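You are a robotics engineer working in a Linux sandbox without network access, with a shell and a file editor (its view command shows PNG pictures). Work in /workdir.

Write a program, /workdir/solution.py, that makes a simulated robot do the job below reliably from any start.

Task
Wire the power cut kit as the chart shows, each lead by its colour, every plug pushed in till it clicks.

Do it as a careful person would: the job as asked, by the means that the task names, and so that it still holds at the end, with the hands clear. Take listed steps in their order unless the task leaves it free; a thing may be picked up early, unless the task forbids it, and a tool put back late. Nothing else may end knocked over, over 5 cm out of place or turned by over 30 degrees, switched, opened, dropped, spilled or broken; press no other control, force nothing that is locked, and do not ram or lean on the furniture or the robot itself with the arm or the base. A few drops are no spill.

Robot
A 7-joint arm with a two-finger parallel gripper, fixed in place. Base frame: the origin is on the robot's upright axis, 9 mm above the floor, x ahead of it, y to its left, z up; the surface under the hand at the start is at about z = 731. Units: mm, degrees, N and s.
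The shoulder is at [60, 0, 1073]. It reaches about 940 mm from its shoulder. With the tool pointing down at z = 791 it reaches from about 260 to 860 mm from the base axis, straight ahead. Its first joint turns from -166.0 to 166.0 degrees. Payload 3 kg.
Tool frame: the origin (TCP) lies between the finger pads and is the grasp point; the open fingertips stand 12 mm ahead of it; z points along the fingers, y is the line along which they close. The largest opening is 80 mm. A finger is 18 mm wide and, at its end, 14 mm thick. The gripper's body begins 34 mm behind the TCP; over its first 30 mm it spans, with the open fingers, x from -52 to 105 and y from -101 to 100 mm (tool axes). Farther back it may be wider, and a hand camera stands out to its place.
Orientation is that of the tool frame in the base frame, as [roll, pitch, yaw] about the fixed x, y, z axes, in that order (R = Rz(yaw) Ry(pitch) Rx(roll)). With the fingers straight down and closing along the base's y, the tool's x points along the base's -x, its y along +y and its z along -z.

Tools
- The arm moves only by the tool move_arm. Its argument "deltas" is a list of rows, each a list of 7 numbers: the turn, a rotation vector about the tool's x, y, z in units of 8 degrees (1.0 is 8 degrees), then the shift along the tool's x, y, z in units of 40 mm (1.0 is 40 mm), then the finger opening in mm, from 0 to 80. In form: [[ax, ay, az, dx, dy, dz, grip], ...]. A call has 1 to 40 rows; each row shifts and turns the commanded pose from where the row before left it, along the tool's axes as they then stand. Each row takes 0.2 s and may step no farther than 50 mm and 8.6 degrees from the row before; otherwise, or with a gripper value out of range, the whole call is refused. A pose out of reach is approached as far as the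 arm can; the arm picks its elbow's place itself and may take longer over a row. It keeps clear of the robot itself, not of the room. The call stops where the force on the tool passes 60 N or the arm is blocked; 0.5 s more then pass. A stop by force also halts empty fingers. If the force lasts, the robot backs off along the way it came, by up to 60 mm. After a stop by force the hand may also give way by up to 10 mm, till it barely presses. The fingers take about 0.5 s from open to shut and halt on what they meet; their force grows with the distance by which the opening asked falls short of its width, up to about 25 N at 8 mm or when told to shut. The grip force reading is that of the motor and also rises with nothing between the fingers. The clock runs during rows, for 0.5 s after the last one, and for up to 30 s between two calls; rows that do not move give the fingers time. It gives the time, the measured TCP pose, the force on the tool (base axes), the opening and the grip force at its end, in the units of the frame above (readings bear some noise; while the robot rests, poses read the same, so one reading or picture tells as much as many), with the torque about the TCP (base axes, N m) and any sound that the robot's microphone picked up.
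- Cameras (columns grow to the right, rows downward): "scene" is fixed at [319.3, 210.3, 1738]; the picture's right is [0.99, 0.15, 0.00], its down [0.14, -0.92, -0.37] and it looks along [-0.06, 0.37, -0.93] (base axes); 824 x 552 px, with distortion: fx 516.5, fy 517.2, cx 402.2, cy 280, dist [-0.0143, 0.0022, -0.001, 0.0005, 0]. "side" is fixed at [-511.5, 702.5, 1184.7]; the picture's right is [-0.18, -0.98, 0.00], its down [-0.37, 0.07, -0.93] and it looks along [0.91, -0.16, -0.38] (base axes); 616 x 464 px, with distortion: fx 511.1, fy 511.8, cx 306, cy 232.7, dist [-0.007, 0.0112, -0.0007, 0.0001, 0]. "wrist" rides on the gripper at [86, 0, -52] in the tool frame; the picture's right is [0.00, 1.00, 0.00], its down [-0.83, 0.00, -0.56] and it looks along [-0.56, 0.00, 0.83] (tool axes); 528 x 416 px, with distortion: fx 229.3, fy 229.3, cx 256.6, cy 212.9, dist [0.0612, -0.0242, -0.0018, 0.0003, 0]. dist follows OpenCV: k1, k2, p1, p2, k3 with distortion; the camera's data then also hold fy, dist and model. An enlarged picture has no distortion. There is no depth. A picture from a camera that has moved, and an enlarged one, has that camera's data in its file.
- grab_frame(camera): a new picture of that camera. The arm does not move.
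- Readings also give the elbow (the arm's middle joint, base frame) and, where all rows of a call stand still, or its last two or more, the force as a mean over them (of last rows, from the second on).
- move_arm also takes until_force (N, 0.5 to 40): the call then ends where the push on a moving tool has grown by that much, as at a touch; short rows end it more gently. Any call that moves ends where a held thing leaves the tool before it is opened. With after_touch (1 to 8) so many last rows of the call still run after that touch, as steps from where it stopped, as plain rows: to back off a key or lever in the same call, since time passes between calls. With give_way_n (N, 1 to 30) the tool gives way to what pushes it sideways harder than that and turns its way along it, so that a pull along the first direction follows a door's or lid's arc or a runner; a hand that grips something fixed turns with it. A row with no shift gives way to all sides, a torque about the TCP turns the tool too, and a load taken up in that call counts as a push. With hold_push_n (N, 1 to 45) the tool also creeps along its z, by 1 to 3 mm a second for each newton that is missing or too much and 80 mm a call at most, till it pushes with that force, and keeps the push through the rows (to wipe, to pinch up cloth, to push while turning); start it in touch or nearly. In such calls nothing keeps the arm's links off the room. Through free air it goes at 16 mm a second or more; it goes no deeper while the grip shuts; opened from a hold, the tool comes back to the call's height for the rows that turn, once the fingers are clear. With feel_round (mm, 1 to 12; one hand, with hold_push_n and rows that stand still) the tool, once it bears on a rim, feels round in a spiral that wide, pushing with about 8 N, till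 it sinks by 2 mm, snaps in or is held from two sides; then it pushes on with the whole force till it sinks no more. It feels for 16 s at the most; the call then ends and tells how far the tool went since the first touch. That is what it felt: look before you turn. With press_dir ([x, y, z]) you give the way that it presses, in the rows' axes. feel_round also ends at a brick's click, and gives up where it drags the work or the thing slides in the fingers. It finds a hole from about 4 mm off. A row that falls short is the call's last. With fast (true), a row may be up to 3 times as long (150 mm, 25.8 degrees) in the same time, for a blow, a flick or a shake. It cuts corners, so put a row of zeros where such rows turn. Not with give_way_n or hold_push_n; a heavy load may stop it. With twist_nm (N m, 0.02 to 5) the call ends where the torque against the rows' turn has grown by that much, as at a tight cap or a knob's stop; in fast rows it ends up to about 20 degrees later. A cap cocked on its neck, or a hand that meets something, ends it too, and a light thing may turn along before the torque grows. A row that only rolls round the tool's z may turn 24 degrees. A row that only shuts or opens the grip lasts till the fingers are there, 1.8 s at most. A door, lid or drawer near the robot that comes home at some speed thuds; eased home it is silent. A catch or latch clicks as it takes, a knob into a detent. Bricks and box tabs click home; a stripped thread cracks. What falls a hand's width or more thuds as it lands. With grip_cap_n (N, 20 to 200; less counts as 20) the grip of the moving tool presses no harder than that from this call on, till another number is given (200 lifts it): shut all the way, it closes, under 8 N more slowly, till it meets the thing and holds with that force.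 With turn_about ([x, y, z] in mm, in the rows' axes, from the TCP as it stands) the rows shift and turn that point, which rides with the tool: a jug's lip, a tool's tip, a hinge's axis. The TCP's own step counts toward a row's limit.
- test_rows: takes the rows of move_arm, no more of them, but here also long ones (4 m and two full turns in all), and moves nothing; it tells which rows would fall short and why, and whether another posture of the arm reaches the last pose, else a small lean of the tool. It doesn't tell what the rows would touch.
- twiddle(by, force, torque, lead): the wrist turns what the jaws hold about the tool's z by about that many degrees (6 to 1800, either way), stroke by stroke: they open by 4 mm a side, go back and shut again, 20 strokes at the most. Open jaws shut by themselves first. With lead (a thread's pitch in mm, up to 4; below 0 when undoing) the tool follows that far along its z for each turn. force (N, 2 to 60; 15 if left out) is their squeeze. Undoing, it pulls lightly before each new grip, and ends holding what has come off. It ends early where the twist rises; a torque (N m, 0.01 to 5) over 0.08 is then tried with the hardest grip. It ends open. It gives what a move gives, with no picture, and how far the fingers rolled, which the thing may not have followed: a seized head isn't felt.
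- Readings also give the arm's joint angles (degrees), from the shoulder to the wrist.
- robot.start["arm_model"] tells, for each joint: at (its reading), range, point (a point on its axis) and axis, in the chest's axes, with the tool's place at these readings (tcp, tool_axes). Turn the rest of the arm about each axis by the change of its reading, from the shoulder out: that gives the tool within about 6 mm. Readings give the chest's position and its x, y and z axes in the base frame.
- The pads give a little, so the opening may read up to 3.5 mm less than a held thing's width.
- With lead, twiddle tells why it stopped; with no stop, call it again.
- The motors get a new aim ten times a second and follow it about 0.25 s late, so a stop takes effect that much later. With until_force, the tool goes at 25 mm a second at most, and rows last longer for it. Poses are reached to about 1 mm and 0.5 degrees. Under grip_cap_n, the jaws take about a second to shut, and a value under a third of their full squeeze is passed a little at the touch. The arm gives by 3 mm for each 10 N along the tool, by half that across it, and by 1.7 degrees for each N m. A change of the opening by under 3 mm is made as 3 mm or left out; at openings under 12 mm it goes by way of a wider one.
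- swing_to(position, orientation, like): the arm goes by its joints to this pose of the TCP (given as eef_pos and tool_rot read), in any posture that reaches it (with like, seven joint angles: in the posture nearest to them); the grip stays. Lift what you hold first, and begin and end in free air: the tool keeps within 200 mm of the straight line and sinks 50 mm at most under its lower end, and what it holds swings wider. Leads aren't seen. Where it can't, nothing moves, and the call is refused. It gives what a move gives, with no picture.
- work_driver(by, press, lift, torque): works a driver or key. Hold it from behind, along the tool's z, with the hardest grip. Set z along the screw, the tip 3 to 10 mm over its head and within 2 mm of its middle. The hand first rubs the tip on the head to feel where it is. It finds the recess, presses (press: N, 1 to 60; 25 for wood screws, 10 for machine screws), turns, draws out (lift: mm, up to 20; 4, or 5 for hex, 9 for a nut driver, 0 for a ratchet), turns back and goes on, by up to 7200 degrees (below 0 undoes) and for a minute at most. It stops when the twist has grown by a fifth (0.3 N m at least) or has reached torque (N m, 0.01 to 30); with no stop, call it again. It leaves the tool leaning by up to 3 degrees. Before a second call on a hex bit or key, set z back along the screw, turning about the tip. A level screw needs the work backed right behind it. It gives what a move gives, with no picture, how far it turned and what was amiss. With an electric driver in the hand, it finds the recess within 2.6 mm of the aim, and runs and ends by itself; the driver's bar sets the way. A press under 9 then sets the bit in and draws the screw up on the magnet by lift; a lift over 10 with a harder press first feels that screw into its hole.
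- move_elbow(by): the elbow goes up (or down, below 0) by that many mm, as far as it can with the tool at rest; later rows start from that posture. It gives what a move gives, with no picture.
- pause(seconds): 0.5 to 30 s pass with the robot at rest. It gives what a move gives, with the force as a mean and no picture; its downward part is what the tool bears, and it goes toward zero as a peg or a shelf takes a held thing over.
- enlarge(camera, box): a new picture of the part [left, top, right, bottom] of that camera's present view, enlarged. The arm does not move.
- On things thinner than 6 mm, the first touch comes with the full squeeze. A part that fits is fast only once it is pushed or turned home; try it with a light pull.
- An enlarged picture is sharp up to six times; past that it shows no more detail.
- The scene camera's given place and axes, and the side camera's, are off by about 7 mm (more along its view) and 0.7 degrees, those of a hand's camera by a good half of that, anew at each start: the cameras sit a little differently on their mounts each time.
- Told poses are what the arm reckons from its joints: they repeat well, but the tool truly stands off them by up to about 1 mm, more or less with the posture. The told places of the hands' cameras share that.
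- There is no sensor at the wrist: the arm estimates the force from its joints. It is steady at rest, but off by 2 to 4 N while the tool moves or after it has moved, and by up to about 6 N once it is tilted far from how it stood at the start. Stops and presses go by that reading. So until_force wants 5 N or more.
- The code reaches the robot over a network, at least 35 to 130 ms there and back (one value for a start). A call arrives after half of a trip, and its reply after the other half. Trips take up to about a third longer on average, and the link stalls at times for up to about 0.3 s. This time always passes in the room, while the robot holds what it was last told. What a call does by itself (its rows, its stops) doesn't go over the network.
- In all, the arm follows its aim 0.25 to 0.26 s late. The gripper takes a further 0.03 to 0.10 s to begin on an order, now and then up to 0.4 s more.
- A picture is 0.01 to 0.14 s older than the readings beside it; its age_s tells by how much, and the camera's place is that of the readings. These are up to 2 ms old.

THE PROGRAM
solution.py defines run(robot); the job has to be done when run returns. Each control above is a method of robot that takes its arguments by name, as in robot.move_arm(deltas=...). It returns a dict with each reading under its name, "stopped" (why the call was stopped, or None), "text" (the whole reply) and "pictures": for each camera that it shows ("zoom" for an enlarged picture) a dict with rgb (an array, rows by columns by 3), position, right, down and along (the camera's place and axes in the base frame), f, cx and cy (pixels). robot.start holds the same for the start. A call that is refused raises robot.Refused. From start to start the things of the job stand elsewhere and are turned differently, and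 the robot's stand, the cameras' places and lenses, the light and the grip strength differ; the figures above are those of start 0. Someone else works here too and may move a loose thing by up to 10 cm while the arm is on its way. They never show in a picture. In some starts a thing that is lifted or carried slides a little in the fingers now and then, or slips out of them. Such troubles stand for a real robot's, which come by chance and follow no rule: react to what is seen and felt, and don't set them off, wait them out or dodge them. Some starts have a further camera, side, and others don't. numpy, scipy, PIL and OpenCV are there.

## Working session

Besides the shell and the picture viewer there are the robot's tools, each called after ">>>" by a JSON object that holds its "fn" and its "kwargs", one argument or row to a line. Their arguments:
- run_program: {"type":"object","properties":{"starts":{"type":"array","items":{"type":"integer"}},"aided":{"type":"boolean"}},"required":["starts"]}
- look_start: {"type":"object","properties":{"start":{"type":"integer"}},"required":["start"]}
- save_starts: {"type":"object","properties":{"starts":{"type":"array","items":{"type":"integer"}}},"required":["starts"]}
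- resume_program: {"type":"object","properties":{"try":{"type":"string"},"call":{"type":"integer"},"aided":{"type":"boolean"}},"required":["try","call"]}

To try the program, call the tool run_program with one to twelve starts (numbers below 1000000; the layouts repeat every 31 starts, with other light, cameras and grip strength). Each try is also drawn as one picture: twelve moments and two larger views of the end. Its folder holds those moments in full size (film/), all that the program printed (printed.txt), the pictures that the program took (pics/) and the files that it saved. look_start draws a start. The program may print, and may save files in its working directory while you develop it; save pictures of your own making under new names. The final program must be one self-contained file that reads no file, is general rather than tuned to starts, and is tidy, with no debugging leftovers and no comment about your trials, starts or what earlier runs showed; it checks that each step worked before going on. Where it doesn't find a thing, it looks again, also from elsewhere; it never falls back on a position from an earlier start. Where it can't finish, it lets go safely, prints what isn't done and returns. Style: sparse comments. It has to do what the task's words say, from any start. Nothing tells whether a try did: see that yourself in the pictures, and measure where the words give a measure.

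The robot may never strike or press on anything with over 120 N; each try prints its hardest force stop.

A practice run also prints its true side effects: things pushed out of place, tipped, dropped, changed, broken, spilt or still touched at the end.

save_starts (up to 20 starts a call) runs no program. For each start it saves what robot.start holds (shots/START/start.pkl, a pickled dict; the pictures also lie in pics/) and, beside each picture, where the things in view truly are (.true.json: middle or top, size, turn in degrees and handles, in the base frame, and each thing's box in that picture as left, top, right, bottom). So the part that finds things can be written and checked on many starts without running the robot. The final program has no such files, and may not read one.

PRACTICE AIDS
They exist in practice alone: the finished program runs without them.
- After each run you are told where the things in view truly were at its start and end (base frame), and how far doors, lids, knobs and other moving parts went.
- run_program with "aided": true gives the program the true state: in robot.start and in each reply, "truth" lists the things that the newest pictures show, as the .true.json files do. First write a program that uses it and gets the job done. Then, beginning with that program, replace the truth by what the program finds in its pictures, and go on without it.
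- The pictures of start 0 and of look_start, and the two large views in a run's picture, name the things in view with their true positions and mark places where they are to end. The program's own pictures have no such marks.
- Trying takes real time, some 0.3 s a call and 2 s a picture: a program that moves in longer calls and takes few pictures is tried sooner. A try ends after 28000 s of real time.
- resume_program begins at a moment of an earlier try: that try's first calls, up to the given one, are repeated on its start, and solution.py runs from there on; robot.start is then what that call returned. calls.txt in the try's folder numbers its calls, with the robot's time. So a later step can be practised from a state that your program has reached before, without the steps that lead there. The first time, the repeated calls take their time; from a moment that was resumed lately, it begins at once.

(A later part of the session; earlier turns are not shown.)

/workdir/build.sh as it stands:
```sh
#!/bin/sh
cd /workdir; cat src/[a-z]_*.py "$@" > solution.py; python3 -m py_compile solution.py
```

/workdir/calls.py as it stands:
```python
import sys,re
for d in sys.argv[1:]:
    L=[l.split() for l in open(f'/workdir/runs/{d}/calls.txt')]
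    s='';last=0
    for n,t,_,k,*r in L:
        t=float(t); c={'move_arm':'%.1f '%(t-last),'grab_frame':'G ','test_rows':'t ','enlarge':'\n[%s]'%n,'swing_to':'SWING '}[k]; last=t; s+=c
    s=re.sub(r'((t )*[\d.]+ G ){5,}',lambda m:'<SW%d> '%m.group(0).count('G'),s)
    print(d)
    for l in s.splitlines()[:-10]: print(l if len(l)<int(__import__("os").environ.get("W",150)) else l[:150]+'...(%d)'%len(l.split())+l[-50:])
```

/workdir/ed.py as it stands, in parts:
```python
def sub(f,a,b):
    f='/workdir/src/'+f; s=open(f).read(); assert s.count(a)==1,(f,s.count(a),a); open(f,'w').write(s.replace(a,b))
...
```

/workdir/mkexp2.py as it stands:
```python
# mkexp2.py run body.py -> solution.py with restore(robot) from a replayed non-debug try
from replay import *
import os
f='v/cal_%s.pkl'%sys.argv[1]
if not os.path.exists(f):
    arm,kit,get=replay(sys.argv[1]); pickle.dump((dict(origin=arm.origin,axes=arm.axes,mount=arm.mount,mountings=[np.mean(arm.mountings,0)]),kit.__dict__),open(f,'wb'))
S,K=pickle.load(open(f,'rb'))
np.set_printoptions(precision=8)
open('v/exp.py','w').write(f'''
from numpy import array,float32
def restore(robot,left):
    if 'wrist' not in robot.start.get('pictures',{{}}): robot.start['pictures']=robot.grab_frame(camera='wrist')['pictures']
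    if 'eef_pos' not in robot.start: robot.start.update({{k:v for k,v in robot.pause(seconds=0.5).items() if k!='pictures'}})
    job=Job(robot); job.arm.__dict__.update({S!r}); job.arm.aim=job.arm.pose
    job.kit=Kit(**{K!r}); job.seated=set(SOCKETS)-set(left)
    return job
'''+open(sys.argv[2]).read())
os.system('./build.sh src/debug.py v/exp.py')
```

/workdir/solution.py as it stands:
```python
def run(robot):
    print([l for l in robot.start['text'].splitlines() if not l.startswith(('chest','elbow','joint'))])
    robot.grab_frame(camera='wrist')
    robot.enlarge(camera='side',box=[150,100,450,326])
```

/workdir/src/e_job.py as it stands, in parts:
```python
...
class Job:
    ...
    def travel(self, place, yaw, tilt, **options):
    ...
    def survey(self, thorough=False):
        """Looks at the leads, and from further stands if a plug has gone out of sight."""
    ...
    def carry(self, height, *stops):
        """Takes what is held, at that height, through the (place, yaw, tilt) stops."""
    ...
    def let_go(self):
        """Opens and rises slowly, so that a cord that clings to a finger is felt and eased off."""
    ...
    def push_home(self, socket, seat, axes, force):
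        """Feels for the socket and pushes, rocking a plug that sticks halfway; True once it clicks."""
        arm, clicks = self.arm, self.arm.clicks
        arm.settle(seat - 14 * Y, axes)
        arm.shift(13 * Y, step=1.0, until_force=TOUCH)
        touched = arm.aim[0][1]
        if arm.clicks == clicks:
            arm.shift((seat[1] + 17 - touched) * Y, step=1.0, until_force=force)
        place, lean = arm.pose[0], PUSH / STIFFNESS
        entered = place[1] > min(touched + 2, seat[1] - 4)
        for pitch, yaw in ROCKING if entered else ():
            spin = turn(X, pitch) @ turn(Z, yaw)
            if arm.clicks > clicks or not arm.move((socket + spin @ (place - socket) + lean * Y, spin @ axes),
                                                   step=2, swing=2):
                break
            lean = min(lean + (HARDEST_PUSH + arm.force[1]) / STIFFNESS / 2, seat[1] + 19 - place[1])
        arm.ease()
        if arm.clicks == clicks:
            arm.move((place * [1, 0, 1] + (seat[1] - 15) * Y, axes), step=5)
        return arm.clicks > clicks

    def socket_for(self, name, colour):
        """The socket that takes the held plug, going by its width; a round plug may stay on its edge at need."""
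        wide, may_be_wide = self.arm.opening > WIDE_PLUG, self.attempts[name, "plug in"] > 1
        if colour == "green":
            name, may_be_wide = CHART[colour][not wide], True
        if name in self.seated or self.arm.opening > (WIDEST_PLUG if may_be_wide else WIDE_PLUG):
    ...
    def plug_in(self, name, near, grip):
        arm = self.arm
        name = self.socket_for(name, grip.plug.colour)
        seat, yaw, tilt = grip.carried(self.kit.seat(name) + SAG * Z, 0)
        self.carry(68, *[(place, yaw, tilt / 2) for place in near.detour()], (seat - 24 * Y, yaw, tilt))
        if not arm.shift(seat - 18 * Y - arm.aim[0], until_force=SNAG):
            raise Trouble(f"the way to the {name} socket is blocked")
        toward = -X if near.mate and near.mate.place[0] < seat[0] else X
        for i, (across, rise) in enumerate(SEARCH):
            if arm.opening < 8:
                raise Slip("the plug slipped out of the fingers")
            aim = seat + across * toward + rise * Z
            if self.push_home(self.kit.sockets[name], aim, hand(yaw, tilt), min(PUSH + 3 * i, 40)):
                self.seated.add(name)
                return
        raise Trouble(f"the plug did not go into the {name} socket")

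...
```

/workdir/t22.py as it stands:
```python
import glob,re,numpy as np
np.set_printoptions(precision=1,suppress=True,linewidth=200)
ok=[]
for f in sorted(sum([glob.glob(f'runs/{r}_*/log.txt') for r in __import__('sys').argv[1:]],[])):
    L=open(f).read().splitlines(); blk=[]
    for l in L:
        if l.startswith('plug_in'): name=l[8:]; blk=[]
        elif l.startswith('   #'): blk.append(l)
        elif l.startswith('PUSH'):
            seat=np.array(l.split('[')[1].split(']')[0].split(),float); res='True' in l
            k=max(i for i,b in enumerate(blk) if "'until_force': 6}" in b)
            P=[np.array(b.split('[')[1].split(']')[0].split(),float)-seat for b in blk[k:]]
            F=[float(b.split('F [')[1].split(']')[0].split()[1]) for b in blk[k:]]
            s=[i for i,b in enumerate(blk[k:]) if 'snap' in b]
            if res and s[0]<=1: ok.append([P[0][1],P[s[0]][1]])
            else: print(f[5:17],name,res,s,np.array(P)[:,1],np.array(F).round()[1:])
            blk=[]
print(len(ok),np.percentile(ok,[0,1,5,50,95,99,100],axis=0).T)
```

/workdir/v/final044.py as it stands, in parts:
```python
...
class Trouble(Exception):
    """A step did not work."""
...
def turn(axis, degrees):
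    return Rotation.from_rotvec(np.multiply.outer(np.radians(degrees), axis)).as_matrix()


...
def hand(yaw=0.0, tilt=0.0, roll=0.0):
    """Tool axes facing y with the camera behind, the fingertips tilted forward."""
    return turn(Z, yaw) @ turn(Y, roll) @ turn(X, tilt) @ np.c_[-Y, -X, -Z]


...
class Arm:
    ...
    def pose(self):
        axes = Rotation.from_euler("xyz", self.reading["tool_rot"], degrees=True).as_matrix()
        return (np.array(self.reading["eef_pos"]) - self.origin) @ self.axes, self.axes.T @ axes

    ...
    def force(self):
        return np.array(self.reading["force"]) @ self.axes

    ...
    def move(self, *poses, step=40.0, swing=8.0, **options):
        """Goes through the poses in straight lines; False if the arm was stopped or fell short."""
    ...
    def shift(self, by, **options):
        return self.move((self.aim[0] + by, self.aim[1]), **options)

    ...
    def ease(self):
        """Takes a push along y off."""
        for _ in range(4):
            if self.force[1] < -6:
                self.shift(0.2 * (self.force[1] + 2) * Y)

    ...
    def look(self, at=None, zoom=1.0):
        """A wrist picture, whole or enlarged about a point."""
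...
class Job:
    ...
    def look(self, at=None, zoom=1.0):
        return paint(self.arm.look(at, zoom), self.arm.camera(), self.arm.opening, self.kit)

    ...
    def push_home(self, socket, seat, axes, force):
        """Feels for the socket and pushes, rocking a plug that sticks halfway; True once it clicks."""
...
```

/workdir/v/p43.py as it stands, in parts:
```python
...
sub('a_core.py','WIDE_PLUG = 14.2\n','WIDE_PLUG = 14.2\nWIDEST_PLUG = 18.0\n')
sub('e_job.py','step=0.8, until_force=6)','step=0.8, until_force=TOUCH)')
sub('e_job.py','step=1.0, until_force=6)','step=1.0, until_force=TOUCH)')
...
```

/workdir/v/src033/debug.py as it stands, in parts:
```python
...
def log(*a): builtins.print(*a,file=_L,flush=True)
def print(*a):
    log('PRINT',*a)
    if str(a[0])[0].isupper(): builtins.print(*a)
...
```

```bash
cd /workdir && cat > v/body.py <<'E'
def run(robot):
    job=restore(robot,['hub radio']); arm=job.arm; arm.grip=0
    seat=arm.pose[0]+[-0.4,14,-0.2]; seat[1]=job.kit.seat('hub radio')[1]-12; log(seat,job.kit.seat('hub radio'))
    for i,(a,r) in enumerate(SEARCH[:5]):
        if job.push_home(job.kit.sockets['hub radio'],seat+a*X+r*Z,hand(0,29),min(PUSH+3*i,40)): break
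        arm.look(seat+12*Y-10*Z,3)
E
python3 mkexp2.py 044_start387 v/body.py
```

```text
kit views 10
```

>>> {"fn": "resume_program", "kwargs": {
  "try": "044_start387",
  "call": 217
}}

```text
start 387: the program ran to its end; ended at 469 s after 88 calls; force stops 2, the hardest at 77 N; side effects: pk green lead a is still touched; picture: runs/048_start387/film.png
truly, at the start (base frame, mm): yellow lead middle [280.0, 541.0, 738.0]; yellow plug middle [368.0, 608.0, 741.0], turned -87.0 degrees; yellow plug middle [375.0, 484.0, 740.0], turned -86.0 degrees; red lead middle [243.0, 609.0, 738.0]; red plug middle [244.0, 720.0, 740.0], turned -34.0 degrees; red plug middle [347.0, 651.0, 740.0], turned -35.0 degrees; white lead middle [568.0, 201.0, 737.0]; white plug middle [556.0, 309.0, 740.0], turned -24.0 degrees; white plug middle [658.0, 261.0, 740.0], turned -9.0 degrees; blue lead middle [466.0, 427.0, 737.0]; blue plug middle [472.0, 528.0, 740.0], turned -56.0 degrees; blue plug middle [601.0, 430.0, 740.0], turned -80.0 degrees; green lead middle [634.0, 64.0, 736.0]; green plug middle [689.0, 152.0, 740.0], turned -58.0 degrees; green plug middle [724.0, 91.0, 741.0], turned -64.0 degrees
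truly, at the end (base frame, mm): yellow lead middle [280.0, 541.0, 738.0]; yellow plug middle [368.0, 608.0, 741.0], turned -87.0 degrees; yellow plug middle [375.0, 484.0, 740.0], turned -86.0 degrees; red lead middle [243.0, 609.0, 738.0]; red plug middle [244.0, 720.0, 740.0], turned -34.0 degrees; red plug middle [347.0, 651.0, 740.0], turned -35.0 degrees; white lead middle [557.0, 367.0, 752.0]; white plug middle [557.0, 493.0, 772.0], turned -48.0 degrees; white plug middle [660.0, 375.0, 772.0], turned -49.0 degrees; blue lead middle [577.0, 345.0, 753.0]; blue plug middle [583.0, 463.0, 772.0], turned -49.0 degrees; blue plug middle [704.0, 323.0, 772.0], turned -50.0 degrees; green lead middle [547.0, 288.0, 744.0]; green plug middle [584.0, 412.0, 768.0], turned -49.0 degrees; green plug middle [653.0, 189.0, 741.0], turned -143.0 degrees; wiring chart middle [801.0, 671.0, 995.0], turned -48.0 degrees
```

```bash
cd /workdir && cat runs/048_start387/log.txt | sed 's/J[-0-9,]* //; s/stops so far: [0-9]*, the hardest at [0-9]* N//; s/the force on the tool passed its//; s/(the readings.*//' | cut -c1-140 | head -80
```

```text
[ 79.9 -24.1  48.8] [ 79.8 -12.1  39. ]
   #1 343s 1  [ 80.1 -38.6  48.9] y-0.1 t28.8 F [ 0.7 -2.1 -1.2] o 15.1  
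   #2 344s 1  [ 80.6 -37.3  49. ] y-0.0 t29.1 F [ 1.3 -3.4 -2.3] o 15.1  
   #3 345s 1  [ 80.1 -38.2  49.8] y-0.0 t29.1 F [ 1.1 -1.9 -1.5] o 15.1  
   #4 348s 14 {'until_force': 6} [ 80.  -30.2  49.1] y0.2 t29.0 F [ 2.2 -2.4 -2.3] o 15.1 STOP 
   #5 353s 24 {'until_force': 34} [ 79.9 -20.7  44.1] y0.1 t27.8 F [ 1.6 -4.1  1.3] o 15.1 STOP 
   #6 355s 6  [ 79.5 -20.   44. ] y0.3 t28.4 F [  0.4 -38.3   6.1] o 15.1  
   #7 356s 2  [ 79.8 -17.7  42. ] y0.3 t32.1 F [  0.4 -30.    2.8] o 15.1  
   #8 357s 3  [ 79.8 -17.7  40.7] y0.4 t36.3 F [  0.2 -36.5   3.3] o 15.1  
   #9 359s 4  [ 80.  -14.3  44.7] y0.4 t30.8 F [ -1.3 -36.8   0.9] o 15.5  
   #10 360s 3  [ 80.3 -14.1  47.9] y0.0 t27.1 F [  0.  -31.2   4.2] o 15.5  
   #11 361s 3  [ 80.2 -13.6  50.7] y0.3 t23.1 F [  0.9 -37.4  11.9] o 15.5  
   #12 363s 5  [ 80.9 -14.5  49.7] y1.9 t28.4 F [ -0.8 -35.7  11.3] o 15.3  
   #13 365s 4  [ 79.8 -14.8  49.2] y-1.8 t29.0 F [  4.8 -35.6  14.2] o 15.3  
   #14 366s 6  [ 79.7 -15.3  46.2] y0.1 t39.8 F [ -1.1 -34.7  14.2] o 15.3  
   #15 368s 6  [ 79.9 -14.1  48.8] y0.2 t28.8 F [  1.7 -35.8  12.4] o 15.3  
   #16 369s 1  [ 80.  -14.2  48.7] y0.2 t29.2 F [  1.7 -14.8   7.1] o 15.3  
   #17 370s 1  [ 79.9 -14.2  48.6] y0.2 t29.4 F [ 0.6 -5.3  5.3] o 15.3  
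   #18 372s 5  [ 79.7 -39.2  43.8] y0.2 t29.0 F [ 1.4 -0.8 -2.6] o 15.3  
PUSH [ 80.3 -24.1  49. ] False
   #20 373s 1  [ 80.5 -37.8  51.6] y0.2 t29.1 F [ 0.9 -1.1 -1.7] o 15.3  
   #21 373s 1  [ 80.3 -37.9  51.2] y0.2 t29.1 F [ 1.  -1.  -1.7] o 15.3  
   #22 374s 1  [ 80.5 -37.9  51.1] y-0.3 t28.7 F [ 1.1 -0.9 -1.8] o 15.3  
   #23 378s 14 {'until_force': 6} [ 80.7 -25.5  50.7] y-0.3 t28.7 F [ 0.5 -2.2 -1.6] o 15.3  
   #24 382s 19 {'until_force': 37} [ 80.3 -14.1  49.2] y0.1 t28.4 F [  1.4 -26.4   1.6] o 15.3  
   #25 383s 3  [ 80.3 -14.1  49.2] y0.2 t28.2 F [  1.7 -40.3   6.7] o 15.3  
   #26 384s 2  [ 80.1 -14.4  48.2] y0.0 t32.5 F [  2.2 -31.3   7. ] o 15.1  
   #27 386s 3  [ 80.3 -14.9  47.1] y0.3 t36.4 F [  0.8 -30.8   6.6] o 15.3  
   #28 387s 4  [ 80.  -14.2  49.2] y0.2 t28.3 F [ -0.5 -33.4   6.6] o 15.3  
   #29 388s 3  [ 80.2 -13.8  49.8] y0.2 t24.5 F [ -0.9 -34.    6.8] o 15.3  
   #30 390s 3  [ 80.1 -13.4  51.4] y0.2 t22.3 F [  1.3 -39.8   7.4] o 15.3  
   #31 391s 5  [ 80.6 -14.4  49.9] y1.6 t28.4 F [  0.5 -38.4   6.9] o 15.3  
   #32 393s 4  [ 79.7 -14.6  49.8] y-1.8 t28.6 F [  5.4 -34.1   9. ] o 15.3  
   #33 394s 6  [ 79.9 -15.2  46.8] y0.2 t39.3 F [  3.4 -30.    6.4] o 15.3  
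   #34 396s 6  [ 80.1 -14.2  49.4] y0.1 t28.4 F [  0.9 -33.8   6.4] o 15.3  
   #35 397s 1  [ 80.1 -14.3  49.2] y0.0 t29.0 F [  1.5 -14.    3.3] o 15.3  
   #36 398s 1  [ 80.1 -14.3  49.2] y-0.1 t29.0 F [ 1.  -9.   0.9] o 15.3  
   #37 399s 1  [ 80.1 -14.4  49.2] y-0.3 t29.2 F [ 2.2 -3.   1.8] o 15.3  
   #38 400s 5  [ 80.1 -38.6  48.5] y-0.3 t29.0 F [ 1.8 -0.4 -2.6] o 15.3  
PUSH [ 80.6 -24.1  51. ] False
   #40 401s 1  [ 80.8 -37.9  46.9] y-0.3 t29.0 F [-0.7 -2.2 -0.8] o 15.3  
   #41 402s 1  [ 81.7 -38.5  48.2] y-0.3 t29.0 F [ 0.6 -1.9 -2.8] o 15.3  
   #42 403s 1  [ 81.4 -38.5  48. ] y-0.3 t29.0 F [ 0.6 -1.9 -2.8] o 15.3  
   #43 406s 14 {'until_force': 6} [ 81.3 -25.1  48.2] y-0.3 t29.0 F [ 1.4 -3.  -1. ] o 15.3  
   #44 411s 19 {'until_force': 40} [ 80.2 -14.4  48.6] y0.1 t28.6 F [ -1.2 -27.    6. ] o 15.7  
   #45 412s 3  [ 80.1 -14.4  48.7] y0.2 t28.4 F [  1.7 -39.5   9. ] o 15.3  
   #46 413s 2  [ 80.2 -14.6  47.7] y0.3 t32.6 F [  1.4 -35.4   7.9] o 15.3  
   #47 414s 3  [ 80.  -15.   46.9] y0.3 t36.3 F [  1.3 -31.1   7. ] o 15.3  
   #48 416s 4  [ 80.1 -14.3  48.9] y0.1 t28.4 F [  1.5 -31.8   8.6] o 15.3  
   #49 417s 3  [ 79.9 -13.7  49.4] y0.3 t24.8 F [  1.5 -33.9   8.7] o 15.3  
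   #50 418s 3  [ 80.2 -13.4  50.9] y0.2 t22.8 F [ -2.  -42.4   7.4] o 15.5  
   #51 420s 5  [ 80.4 -14.5  49.8] y1.7 t28.2 F [ -2.7 -36.1  10. ] o 15.3  
   #52 422s 4  [ 79.7 -14.6  49.7] y-1.5 t28.3 F [  2.7 -36.4   7.6] o 15.3  
   #53 423s 6  [ 79.6 -15.2  46.6] y0.1 t39.6 F [  1.  -32.2   8.2] o 15.3  
   #54 425s 6  [ 79.9 -14.4  49.2] y0.2 t28.6 F [  0.8 -37.8   9.3] o 15.3  
   #55 426s 1  [ 79.9 -14.5  49.1] y0.2 t28.9 F [  1.5 -13.5   4.3] o 15.3  
   #56 427s 1  [ 79.9 -14.5  49. ] y0.0 t29.1 F [ 1.1 -6.5  2.9] o 15.3  
   #57 428s 1  [ 79.8 -14.5  49. ] y-0.1 t29.2 F [ 0.7 -2.4  2.2] o 15.3  
   #58 429s 5  [ 79.3 -38.6  47.9] y0.0 t29.0 F [ 0.5 -1.6 -0.1] o 15.3  
PUSH [ 81.6 -24.1  48.8] False
   #60 430s 1  [ 78.3 -37.6  45. ] y0.0 t28.9 F [ 1.4 -1.7 -0.7] o 15.3  
   #61 431s 1  [ 79.9 -37.4  44.9] y0.0 t28.9 F [ 0.4 -2.7 -0.9] o 15.3  
   #62 432s 1  [ 79.9 -37.4  45.9] y0.0 t28.9 F [ 0.5 -2.4 -1.2] o 15.3  
   #63 435s 14 {'until_force': 6} [ 79.8 -25.1  45.5] y0.0 t28.9 F [ 0.8 -2.3  0.1] o 15.3  
   #64 440s 19 {'until_force': 40} [ 80.3 -15.4  45.8] y0.2 t28.9 F [  1.  -31.6   6.4] o 15.3  
   #65 441s 2  [ 80.5 -15.1  45.9] y0.0 t29.0 F [  2.9 -43.    9.6] o 15.5  
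   #66 442s 2  [ 80.8 -15.1  43.3] y-0.2 t32.2 F [ -0.8 -32.9   4.6] o 15.3  
   #67 443s 3  [ 81.3 -15.2  39.2] y-0.1 t36.1 F [  1.2 -28.4  -0.3] o 15.3  
   #68 444s 4  [ 78.5 -14.8  39.2] y0.2 t36.2 F [-2.3 -6.6 -2. ] o 15.5 STOP  | stopped in row 2:  limit at 68 N 
   #69 445s 1  [ 79.3 -14.9  39. ] y0.1 t36.3 F [-2.  -7.   1.6] o 15.3  
   #70 446s 1  [ 79.5 -15.   38.9] y-0.1 t36.3 F [-0.1 -4.6 -1.1] o 15.3  
   #71 448s 5  [ 81.5 -38.1  44.5] y-0.2 t28.7 F [ 2.   0.  -2.3] o 15.3  
PUSH [ 79.9 -24.1  46.4] False
   #73 449s 1  [ 79.8 -36.5  47.9] y-0.2 t28.7 F [ 1.5 -2.6 -1.4] o 15.3  
   #74 449s 1  [ 79.2 -37.1  49.3] y-0.2 t28.7 F [ 1.  -1.6 -2.7] o 15.3  
   #75 450s 1  [ 78.8 -37.7  49.4] y-0.2 t29.1 F [ 2.4 -0.2 -0.5] o 15.3  
   #76 454s 14 {'until_force': 6} [ 79.1 -24.7  47.9] y-0.2 t29.1 F [ 1.3 -2.6 -1.6] o 15.3  
   #77 458s 19 {'until_force': 40} [ 78.8 -13.9  47.5] y0.2 t28.7 F [  0.8 -24.3   3.2] o 15.3  
   #78 459s 3  [ 78.8 -13.9  47.5] y0.2 t28.5 F [  1.1 -41.6   9.8] o 15.3  
   #79 460s 2  [ 78.7 -14.8  46.6] y0.3 t32.6 F [ -0.  -33.4   8.5] o 15.3  
```

```bash
cd /workdir && sed -e 's/if res and s\[0\]<=1: ok.append.*/if res and s[0]<=1:\n                ok.append([P[0][1],P[s[0]][1]])\n                if P[s[0]][1]>3.5: print(f[5:17],name,P[0],P[s[0]],blk[k].split(" o ")[1][:4],blk[k+1].split(" o ")[1][:4])/' -e 's/            else: print(f\[5:17\].*/            elif res: print("   rock",P[0],P[1])/' t22.py > t23.py; python3 t23.py 019 020 023 027 043 | cut -c1-200
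```

```text
   rock [ 0.4 -8.7  0.1] [-0.1 -5.  -0.3]
   rock [-0.8 -9.3 -0.8] [-0.5 -5.6 -0.3]
   rock [-0.2 -8.3 -0.5] [-0.1 -2.8 -1.3]
   rock [-0.7 -4.  -1. ] [-0.6 -2.  -1.3]
   rock [-0.3 -7.  -1. ] [-0.3 -2.4 -0.3]
   rock [ 0.2 -9.1 -0.3] [ 0.  -4.  -1.4]
   rock [-0.1 -7.1 -1.4] [ 0.6 -3.3 -1.8]
   rock [ -0.7 -11.   -1.1] [-0.3 -5.8  0.8]
020_start152 hub battery [ 0.6 -7.3 -1. ] [ 0.2  8.4 -2.3] 12.0 12.3
020_start152 battery pack [ 0.2 -5.2 -1.4] [ 0.2 10.  -2.7] 12.2 12.3
020_start152 hub lamp [ 0.5 -6.2 -0.6] [ 0.3  7.9 -2.1] 12.0 12.3
020_start152 standby lamp [ 0.1 -7.3 -0.9] [ 0.   9.4 -1.8] 12.0 12.3
020_start152 hub radio [ 0.7 -7.  -0.8] [ 0.   9.1 -1.5] 16.0 16.3
020_start152 solar panel [ 0.5 -6.2 -1.4] [ 0.  10.5 -2.1] 12.2 12.3
020_start152 router [-0.2 -6.2 -1.1] [-0.6  9.  -1.5] 12.0 12.2
020_start152 hub solar [-0.1 -4.8 -1.2] [ 0.2  9.  -1.4] 12.0 12.3
020_start152 hub router [ 0.6 -7.5 -0.6] [ 0.3  9.2 -1.5] 12.2 12.3
   rock [-0.2 -6.9 -0.8] [-0.3 -2.2 -0.5]
   rock [-0.3 -9.8 -1.2] [-0.5 -6.8 -1.9]
043_start378 solar panel [-0.7 -2.6 -1.1] [-0.7  7.4 -2.2] 11.7 11.7
043_start378 hub solar [ 0.1 -8.9 -0.6] [ 1.   8.3 -1.6] 11.7 11.7
043_start378 hub lamp [ 0.4 -7.1 -1. ] [ 0.3  4.5 -2. ] 11.7 11.7
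043_start378 hub battery [ 1.2 -2.5 -1. ] [ 1.1  5.7 -2.1] 11.7 11.7
043_start378 battery pack [ 0.2 -2.1 -1. ] [-0.2  5.5 -2.9] 11.7 11.7
   rock [ 0.2 -7.1 -1.3] [ 0.1 -3.1 -2.2]
043_start383 standby lamp [-0.1 -5.8 -1.5] [ 0.2  4.6 -2.1] 12.0 12.2
043_start383 hub lamp [-0.1 -7.8 -1.2] [-0.5  8.9 -1.9] 12.0 12.0
043_start383 hub battery [ 0.2 -4.8 -1.5] [ 0.5  8.  -1.6] 12.0 12.2
043_start383 hub solar [ 0.3 -8.5 -0.8] [ 0.4  9.7 -1.4] 12.0 12.0
043_start383 router [ 0.2 -8.5 -1.9] [ 0.1  3.9 -1.9] 12.0 12.2
043_start383 hub router [-1.  -9.1  0. ] [-0.3  5.5 -2. ] 16.3 12.2
   rock [-0.6 -9.9 -0.2] [ 0.  -5.5 -0.3]
   rock [-0.8 -9.1 -0.2] [-0.7 -3.6 -0.7]
449 [[-12.2 -11.6 -10.3  -7.4  -2.9  -1.8  -1.2]
 [ -5.2  -4.6  -3.   -0.5   2.7   9.2  10.5]]
```

```bash
cd /workdir && W=700 python3 calls.py 044_start394 | awk 'length>130'; W=700 python3 calls.py 044_start391 033_start355 | awk 'length>130'
```

```text
[574]3.2 1.3 1.0 2.6 3.7 1.3 0.8 0.8 0.7 1.9 4.4 1.8 0.9 1.2 1.3 1.2 1.1 1.6 1.3 1.8 1.9 0.7 0.8 0.7 0.8 1.2 0.7 1.6 0.8 2.0 4.4 1.8 1.0 1.2 1.3 1.2 1.1 1.6 1.3 1.8 1.7 0.9 0.7 0.7 0.8 1.3 0.7 0.9 0.8 2.2 4.5 1.7 1.0 1.1 1.4 1.1 1.2 1.5 1.4 1.7 1.8 0.7 0.7 0.8 1.1 0.8 0.7 0.9 1.9 3.6 0.7 1.0 0.7 0.8 0.7 2.3 4.9 1.8 0.9 1.2 1.6 1.2 1.1 1.6 1.3 1.8 1.7 0.8 0.7 0.8 1.1 0.9 0.9 0.7 2.3 3.6 0.8 0.9 1.1 0.7 0.8 2.2 3.7 0.9 0.8 0.7 0.8 2.2 5.2 1.9 1.0 1.2 1.3 1.2 1.4 0.7 1.1 0.8 0.7 0.8 2.4 3.6 0.9 0.9 3.4 0.9 0.9 0.9 0.7 0.8 0.9 0.8 1.7 2.3 0.9 1.4 0.8 8.0 t t t 1.2 1.0 0.9 1.0 0.8 0.9 1.1 0.9 1.1 0.9 0.8 <SW9> 1.6 3.1 SWING t 1.6 
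```

```bash
cd /workdir && cat ed.py && cat > v/p44.py <<'E'
from ed import *
sub('e_job.py','''        place, lean = arm.pose[0], PUSH / STIFFNESS
        entered = place[1] > min(touched + 2, seat[1] - 4)
        for pitch, yaw in ROCKING if entered else ():
            spin = turn(X, pitch) @ turn(Z, yaw)
            if arm.clicks > clicks or not arm.move((socket + spin @ (place - socket) + lean * Y, spin @ axes),
                                                   step=2, swing=2):
                break
            lean = min(lean + (HARDEST_PUSH + arm.force[1]) / STIFFNESS / 2, seat[1] + 19 - place[1])
        arm.ease()
        if arm.clicks == clicks:
            arm.move((place * [1, 0, 1] + (seat[1] - 15) * Y, axes), step=5)
        return arm.clicks > clicks
''','''        place, lean = arm.pose[0], PUSH / STIFFNESS
        gave_way = place[1] > np.clip(touched + 2, seat[1] - 8, seat[1] - 4)
        for pitch, yaw in ROCKING if gave_way else ():
            # A hand that gets past the seat without a click has slid along the plug.
            if arm.clicks > clicks or arm.pose[0][1] > seat[1] + 2:
                break
            spin = turn(X, pitch) @ turn(Z, yaw)
            if not arm.move((socket + spin @ (place - socket) + lean * Y, spin @ axes), step=2, swing=2):
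                break
            lean = min(lean + (HARDEST_PUSH + arm.force[1]) / STIFFNESS / 2, seat[1] + 19 - place[1])
        arm.ease()
        if arm.clicks > clicks:
            return True
        arm.move((place * [1, 0, 1] + (seat[1] - 15) * Y, axes), step=5)
        if gave_way:
            raise Trouble("the plug has jammed, or slid in the fingers")
        return False
''')
sub('e_job.py','''        for i, (across, rise) in enumerate(SEARCH):
''','''        first = max(self.attempts[name, "push"] - 1, 0) % 5
        self.attempts[name, "push"] += 1
        for i, (across, rise) in enumerate(SEARCH[first:] + SEARCH[:first]):
''')
E
PYTHONPATH=. python3 v/p44.py && cat > v/body.py <<'E'
def run(robot):
    left=['hub radio','weather radio','solar panel','hub solar','battery pack','hub battery']
    job=restore(robot,left); arm=job.arm; arm.grip=0
    seat=job.kit.seat('hub radio')+[0.4,-12,11]
    try: job.push_home(job.kit.sockets['hub radio'],seat,hand(0,29),PUSH)
    except Trouble as t: print(t)
    job.carry(68,((230,-130,0),0,29)); arm.shift((21-arm.aim[0][2])*Z,until_force=GUARD); job.let_go()
    for i in range(3):
        job.survey(); job.step()
        if 'hub radio' in job.seated: break
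    job.travel(PARK,0,0)
E
python3 mkexp2.py 044_start387 v/body.py
```

```text
def sub(f,a,b):
    f='/workdir/src/'+f; s=open(f).read(); assert s.count(a)==1,(f,s.count(a),a); open(f,'w').write(s.replace(a,b))
def span(f,a,b,new):
    f='/workdir/src/'+f; s=open(f).read(); i=s.index(a); j=s.index(b,i+1) if b else len(s); open(f,'w').write(s[:i]+new+s[j:])
```

>>> {"fn": "resume_program", "kwargs": {
  "try": "044_start387",
  "call": 217
}}

```text
start 387: the program ran to its end; ended at 506 s after 94 calls; force stops 0; side effects: none; picture: runs/049_start387/film.png
truly, at the start (base frame, mm): yellow lead middle [280.0, 541.0, 738.0]; yellow plug middle [368.0, 608.0, 741.0], turned -87.0 degrees; yellow plug middle [375.0, 484.0, 740.0], turned -86.0 degrees; red lead middle [243.0, 609.0, 738.0]; red plug middle [244.0, 720.0, 740.0], turned -34.0 degrees; red plug middle [347.0, 651.0, 740.0], turned -35.0 degrees; white lead middle [568.0, 201.0, 737.0]; white plug middle [556.0, 309.0, 740.0], turned -24.0 degrees; white plug middle [658.0, 261.0, 740.0], turned -9.0 degrees; blue lead middle [466.0, 427.0, 737.0]; blue plug middle [472.0, 528.0, 740.0], turned -56.0 degrees; blue plug middle [601.0, 430.0, 740.0], turned -80.0 degrees; green lead middle [634.0, 64.0, 736.0]; green plug middle [689.0, 152.0, 740.0], turned -58.0 degrees; green plug middle [724.0, 91.0, 741.0], turned -64.0 degrees
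truly, at the end (base frame, mm): yellow lead middle [280.0, 541.0, 738.0]; yellow plug middle [368.0, 608.0, 741.0], turned -87.0 degrees; yellow plug middle [375.0, 484.0, 740.0], turned -86.0 degrees; red lead middle [243.0, 609.0, 738.0]; red plug middle [244.0, 720.0, 740.0], turned -34.0 degrees; red plug middle [347.0, 651.0, 740.0], turned -35.0 degrees; white lead middle [557.0, 367.0, 753.0]; white plug middle [557.0, 493.0, 772.0], turned -48.0 degrees; white plug middle [660.0, 375.0, 772.0], turned -49.0 degrees; blue lead middle [577.0, 345.0, 754.0]; blue plug middle [583.0, 463.0, 772.0], turned -49.0 degrees; blue plug middle [704.0, 323.0, 772.0], turned -49.0 degrees; green lead middle [628.0, 295.0, 761.0]; green plug middle [609.0, 433.0, 772.0], turned -49.0 degrees; green plug middle [758.0, 251.0, 776.0], turned -50.0 degrees
```

```bash
cd /workdir && cat runs/049_start387/log.txt | grep -v "o 79\|o 80" | sed 's/J[-0-9,]* //; s/stops so far: [0-9]*, the hardest at [0-9]* N//; s/the force on the tool passed its//; s/(the readings.*//' | cut -c1-140 | awk 'NR<14 || !/^   #/'
```

```text
   #1 343s 1  [ 79.9 -38.2  50. ] y0.0 t28.8 F [ 0.3 -2.5 -1.4] o 15.1  
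   #2 344s 1  [ 79.9 -38.3  50. ] y-0.0 t29.1 F [ 0.9 -3.  -1.7] o 15.1  
   #3 345s 1  [ 80.  -38.1  50.2] y-0.0 t29.1 F [ 0.9 -3.1 -1.7] o 15.1  
   #4 348s 14 {'until_force': 6} [ 79.9 -30.3  49.8] y-0.0 t29.1 F [ 2.8 -3.5 -2.8] o 15.1 STOP 
   #5 353s 24 {'until_force': 34} [ 79.9 -21.9  45.8] y0.2 t27.8 F [ 0.3 -4.4 -0.4] o 15.1 STOP 
   #6 354s 4  [ 80.2 -38.8  46. ] y0.3 t28.5 F [ 0.5 -1.3 -0.7] o 15.1  
PRINT the plug has jammed, or slid in the fingers
   #7 356s 1 {'until_force': 14} [ 80.  -38.9  67.8] y0.3 t28.4 F [ 0.4 -1.  -1.7] o 15.1  
   #8 364s 4 {'until_force': 14} [ 230.  -130.    68.1] y0.2 t28.8 F [ 1.6 -1.9 -1. ] o 15.1  
   #9 366s 2 {'until_force': 9} [ 230.  -129.6   24.9] y0.3 t28.8 F [ 0.3 -0.5  0.8] o 15.1 STOP 
let_go
   #10 367s 1  [ 230.  -129.8   24.7] y0.1 t28.9 F [ 0.9 -0.6  0. ] o 23.0  
   #11 369s 1 {'until_force': 9} [ 230.4 -140.3   43.7] y0.2 t29.0 F [ 0.7 -0.3  0.6] o 23.0  
survey
BENCH 1 9 views 6 loose 4 seated
sockets [[-287.3 -178.   -79.8  -39.8   -0.    39.9   79.8  157.1  226.   315.1]
 [   0.9   -0.5   -0.2   -0.3   -0.1    0.2    0.4    1.5    1.4   -1.3]
 [  38.9   39.1   38.9   39.1   39.1   39.    39.    38.9   38.9   42.6]] mount [ 1.9  4.8 -7.9 -0.7  0.   0.1]
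choose
CHOSE weather radio green [ 305.9 -142.5    5.8] yaw -28 pitch 0 roll -1 w 11.2 mis 0.43 | grip [ 300.2 -153.1   15.4] yaw -28 tilt 29 o 25 
take
ABOVE shift [ 0.3 -0.1 -0. ]
plug_in weather radio
PUSH [314.7 -25.8  54.2] True
let_go
survey
BENCH 2 9 views 5 loose 5 seated
choose
CHOSE hub radio green [ 216.  -114.5    5.8] yaw 42 pitch 0 roll -4 w 14.3 mis 0.42 | grip [ 224.1 -123.4   15.4] yaw 42 tilt 29 o 28 cost 0
take
ABOVE shift [-0.2  0.2  0. ]
plug_in hub radio
PUSH [ 80.2 -24.1  50.5] True
let_go
```

```bash
cd /workdir && ./build.sh && python3 v/unused.py | head -3 && cp solution.py v/final050.py
```

```text
unused []
attrs set()
long []
```

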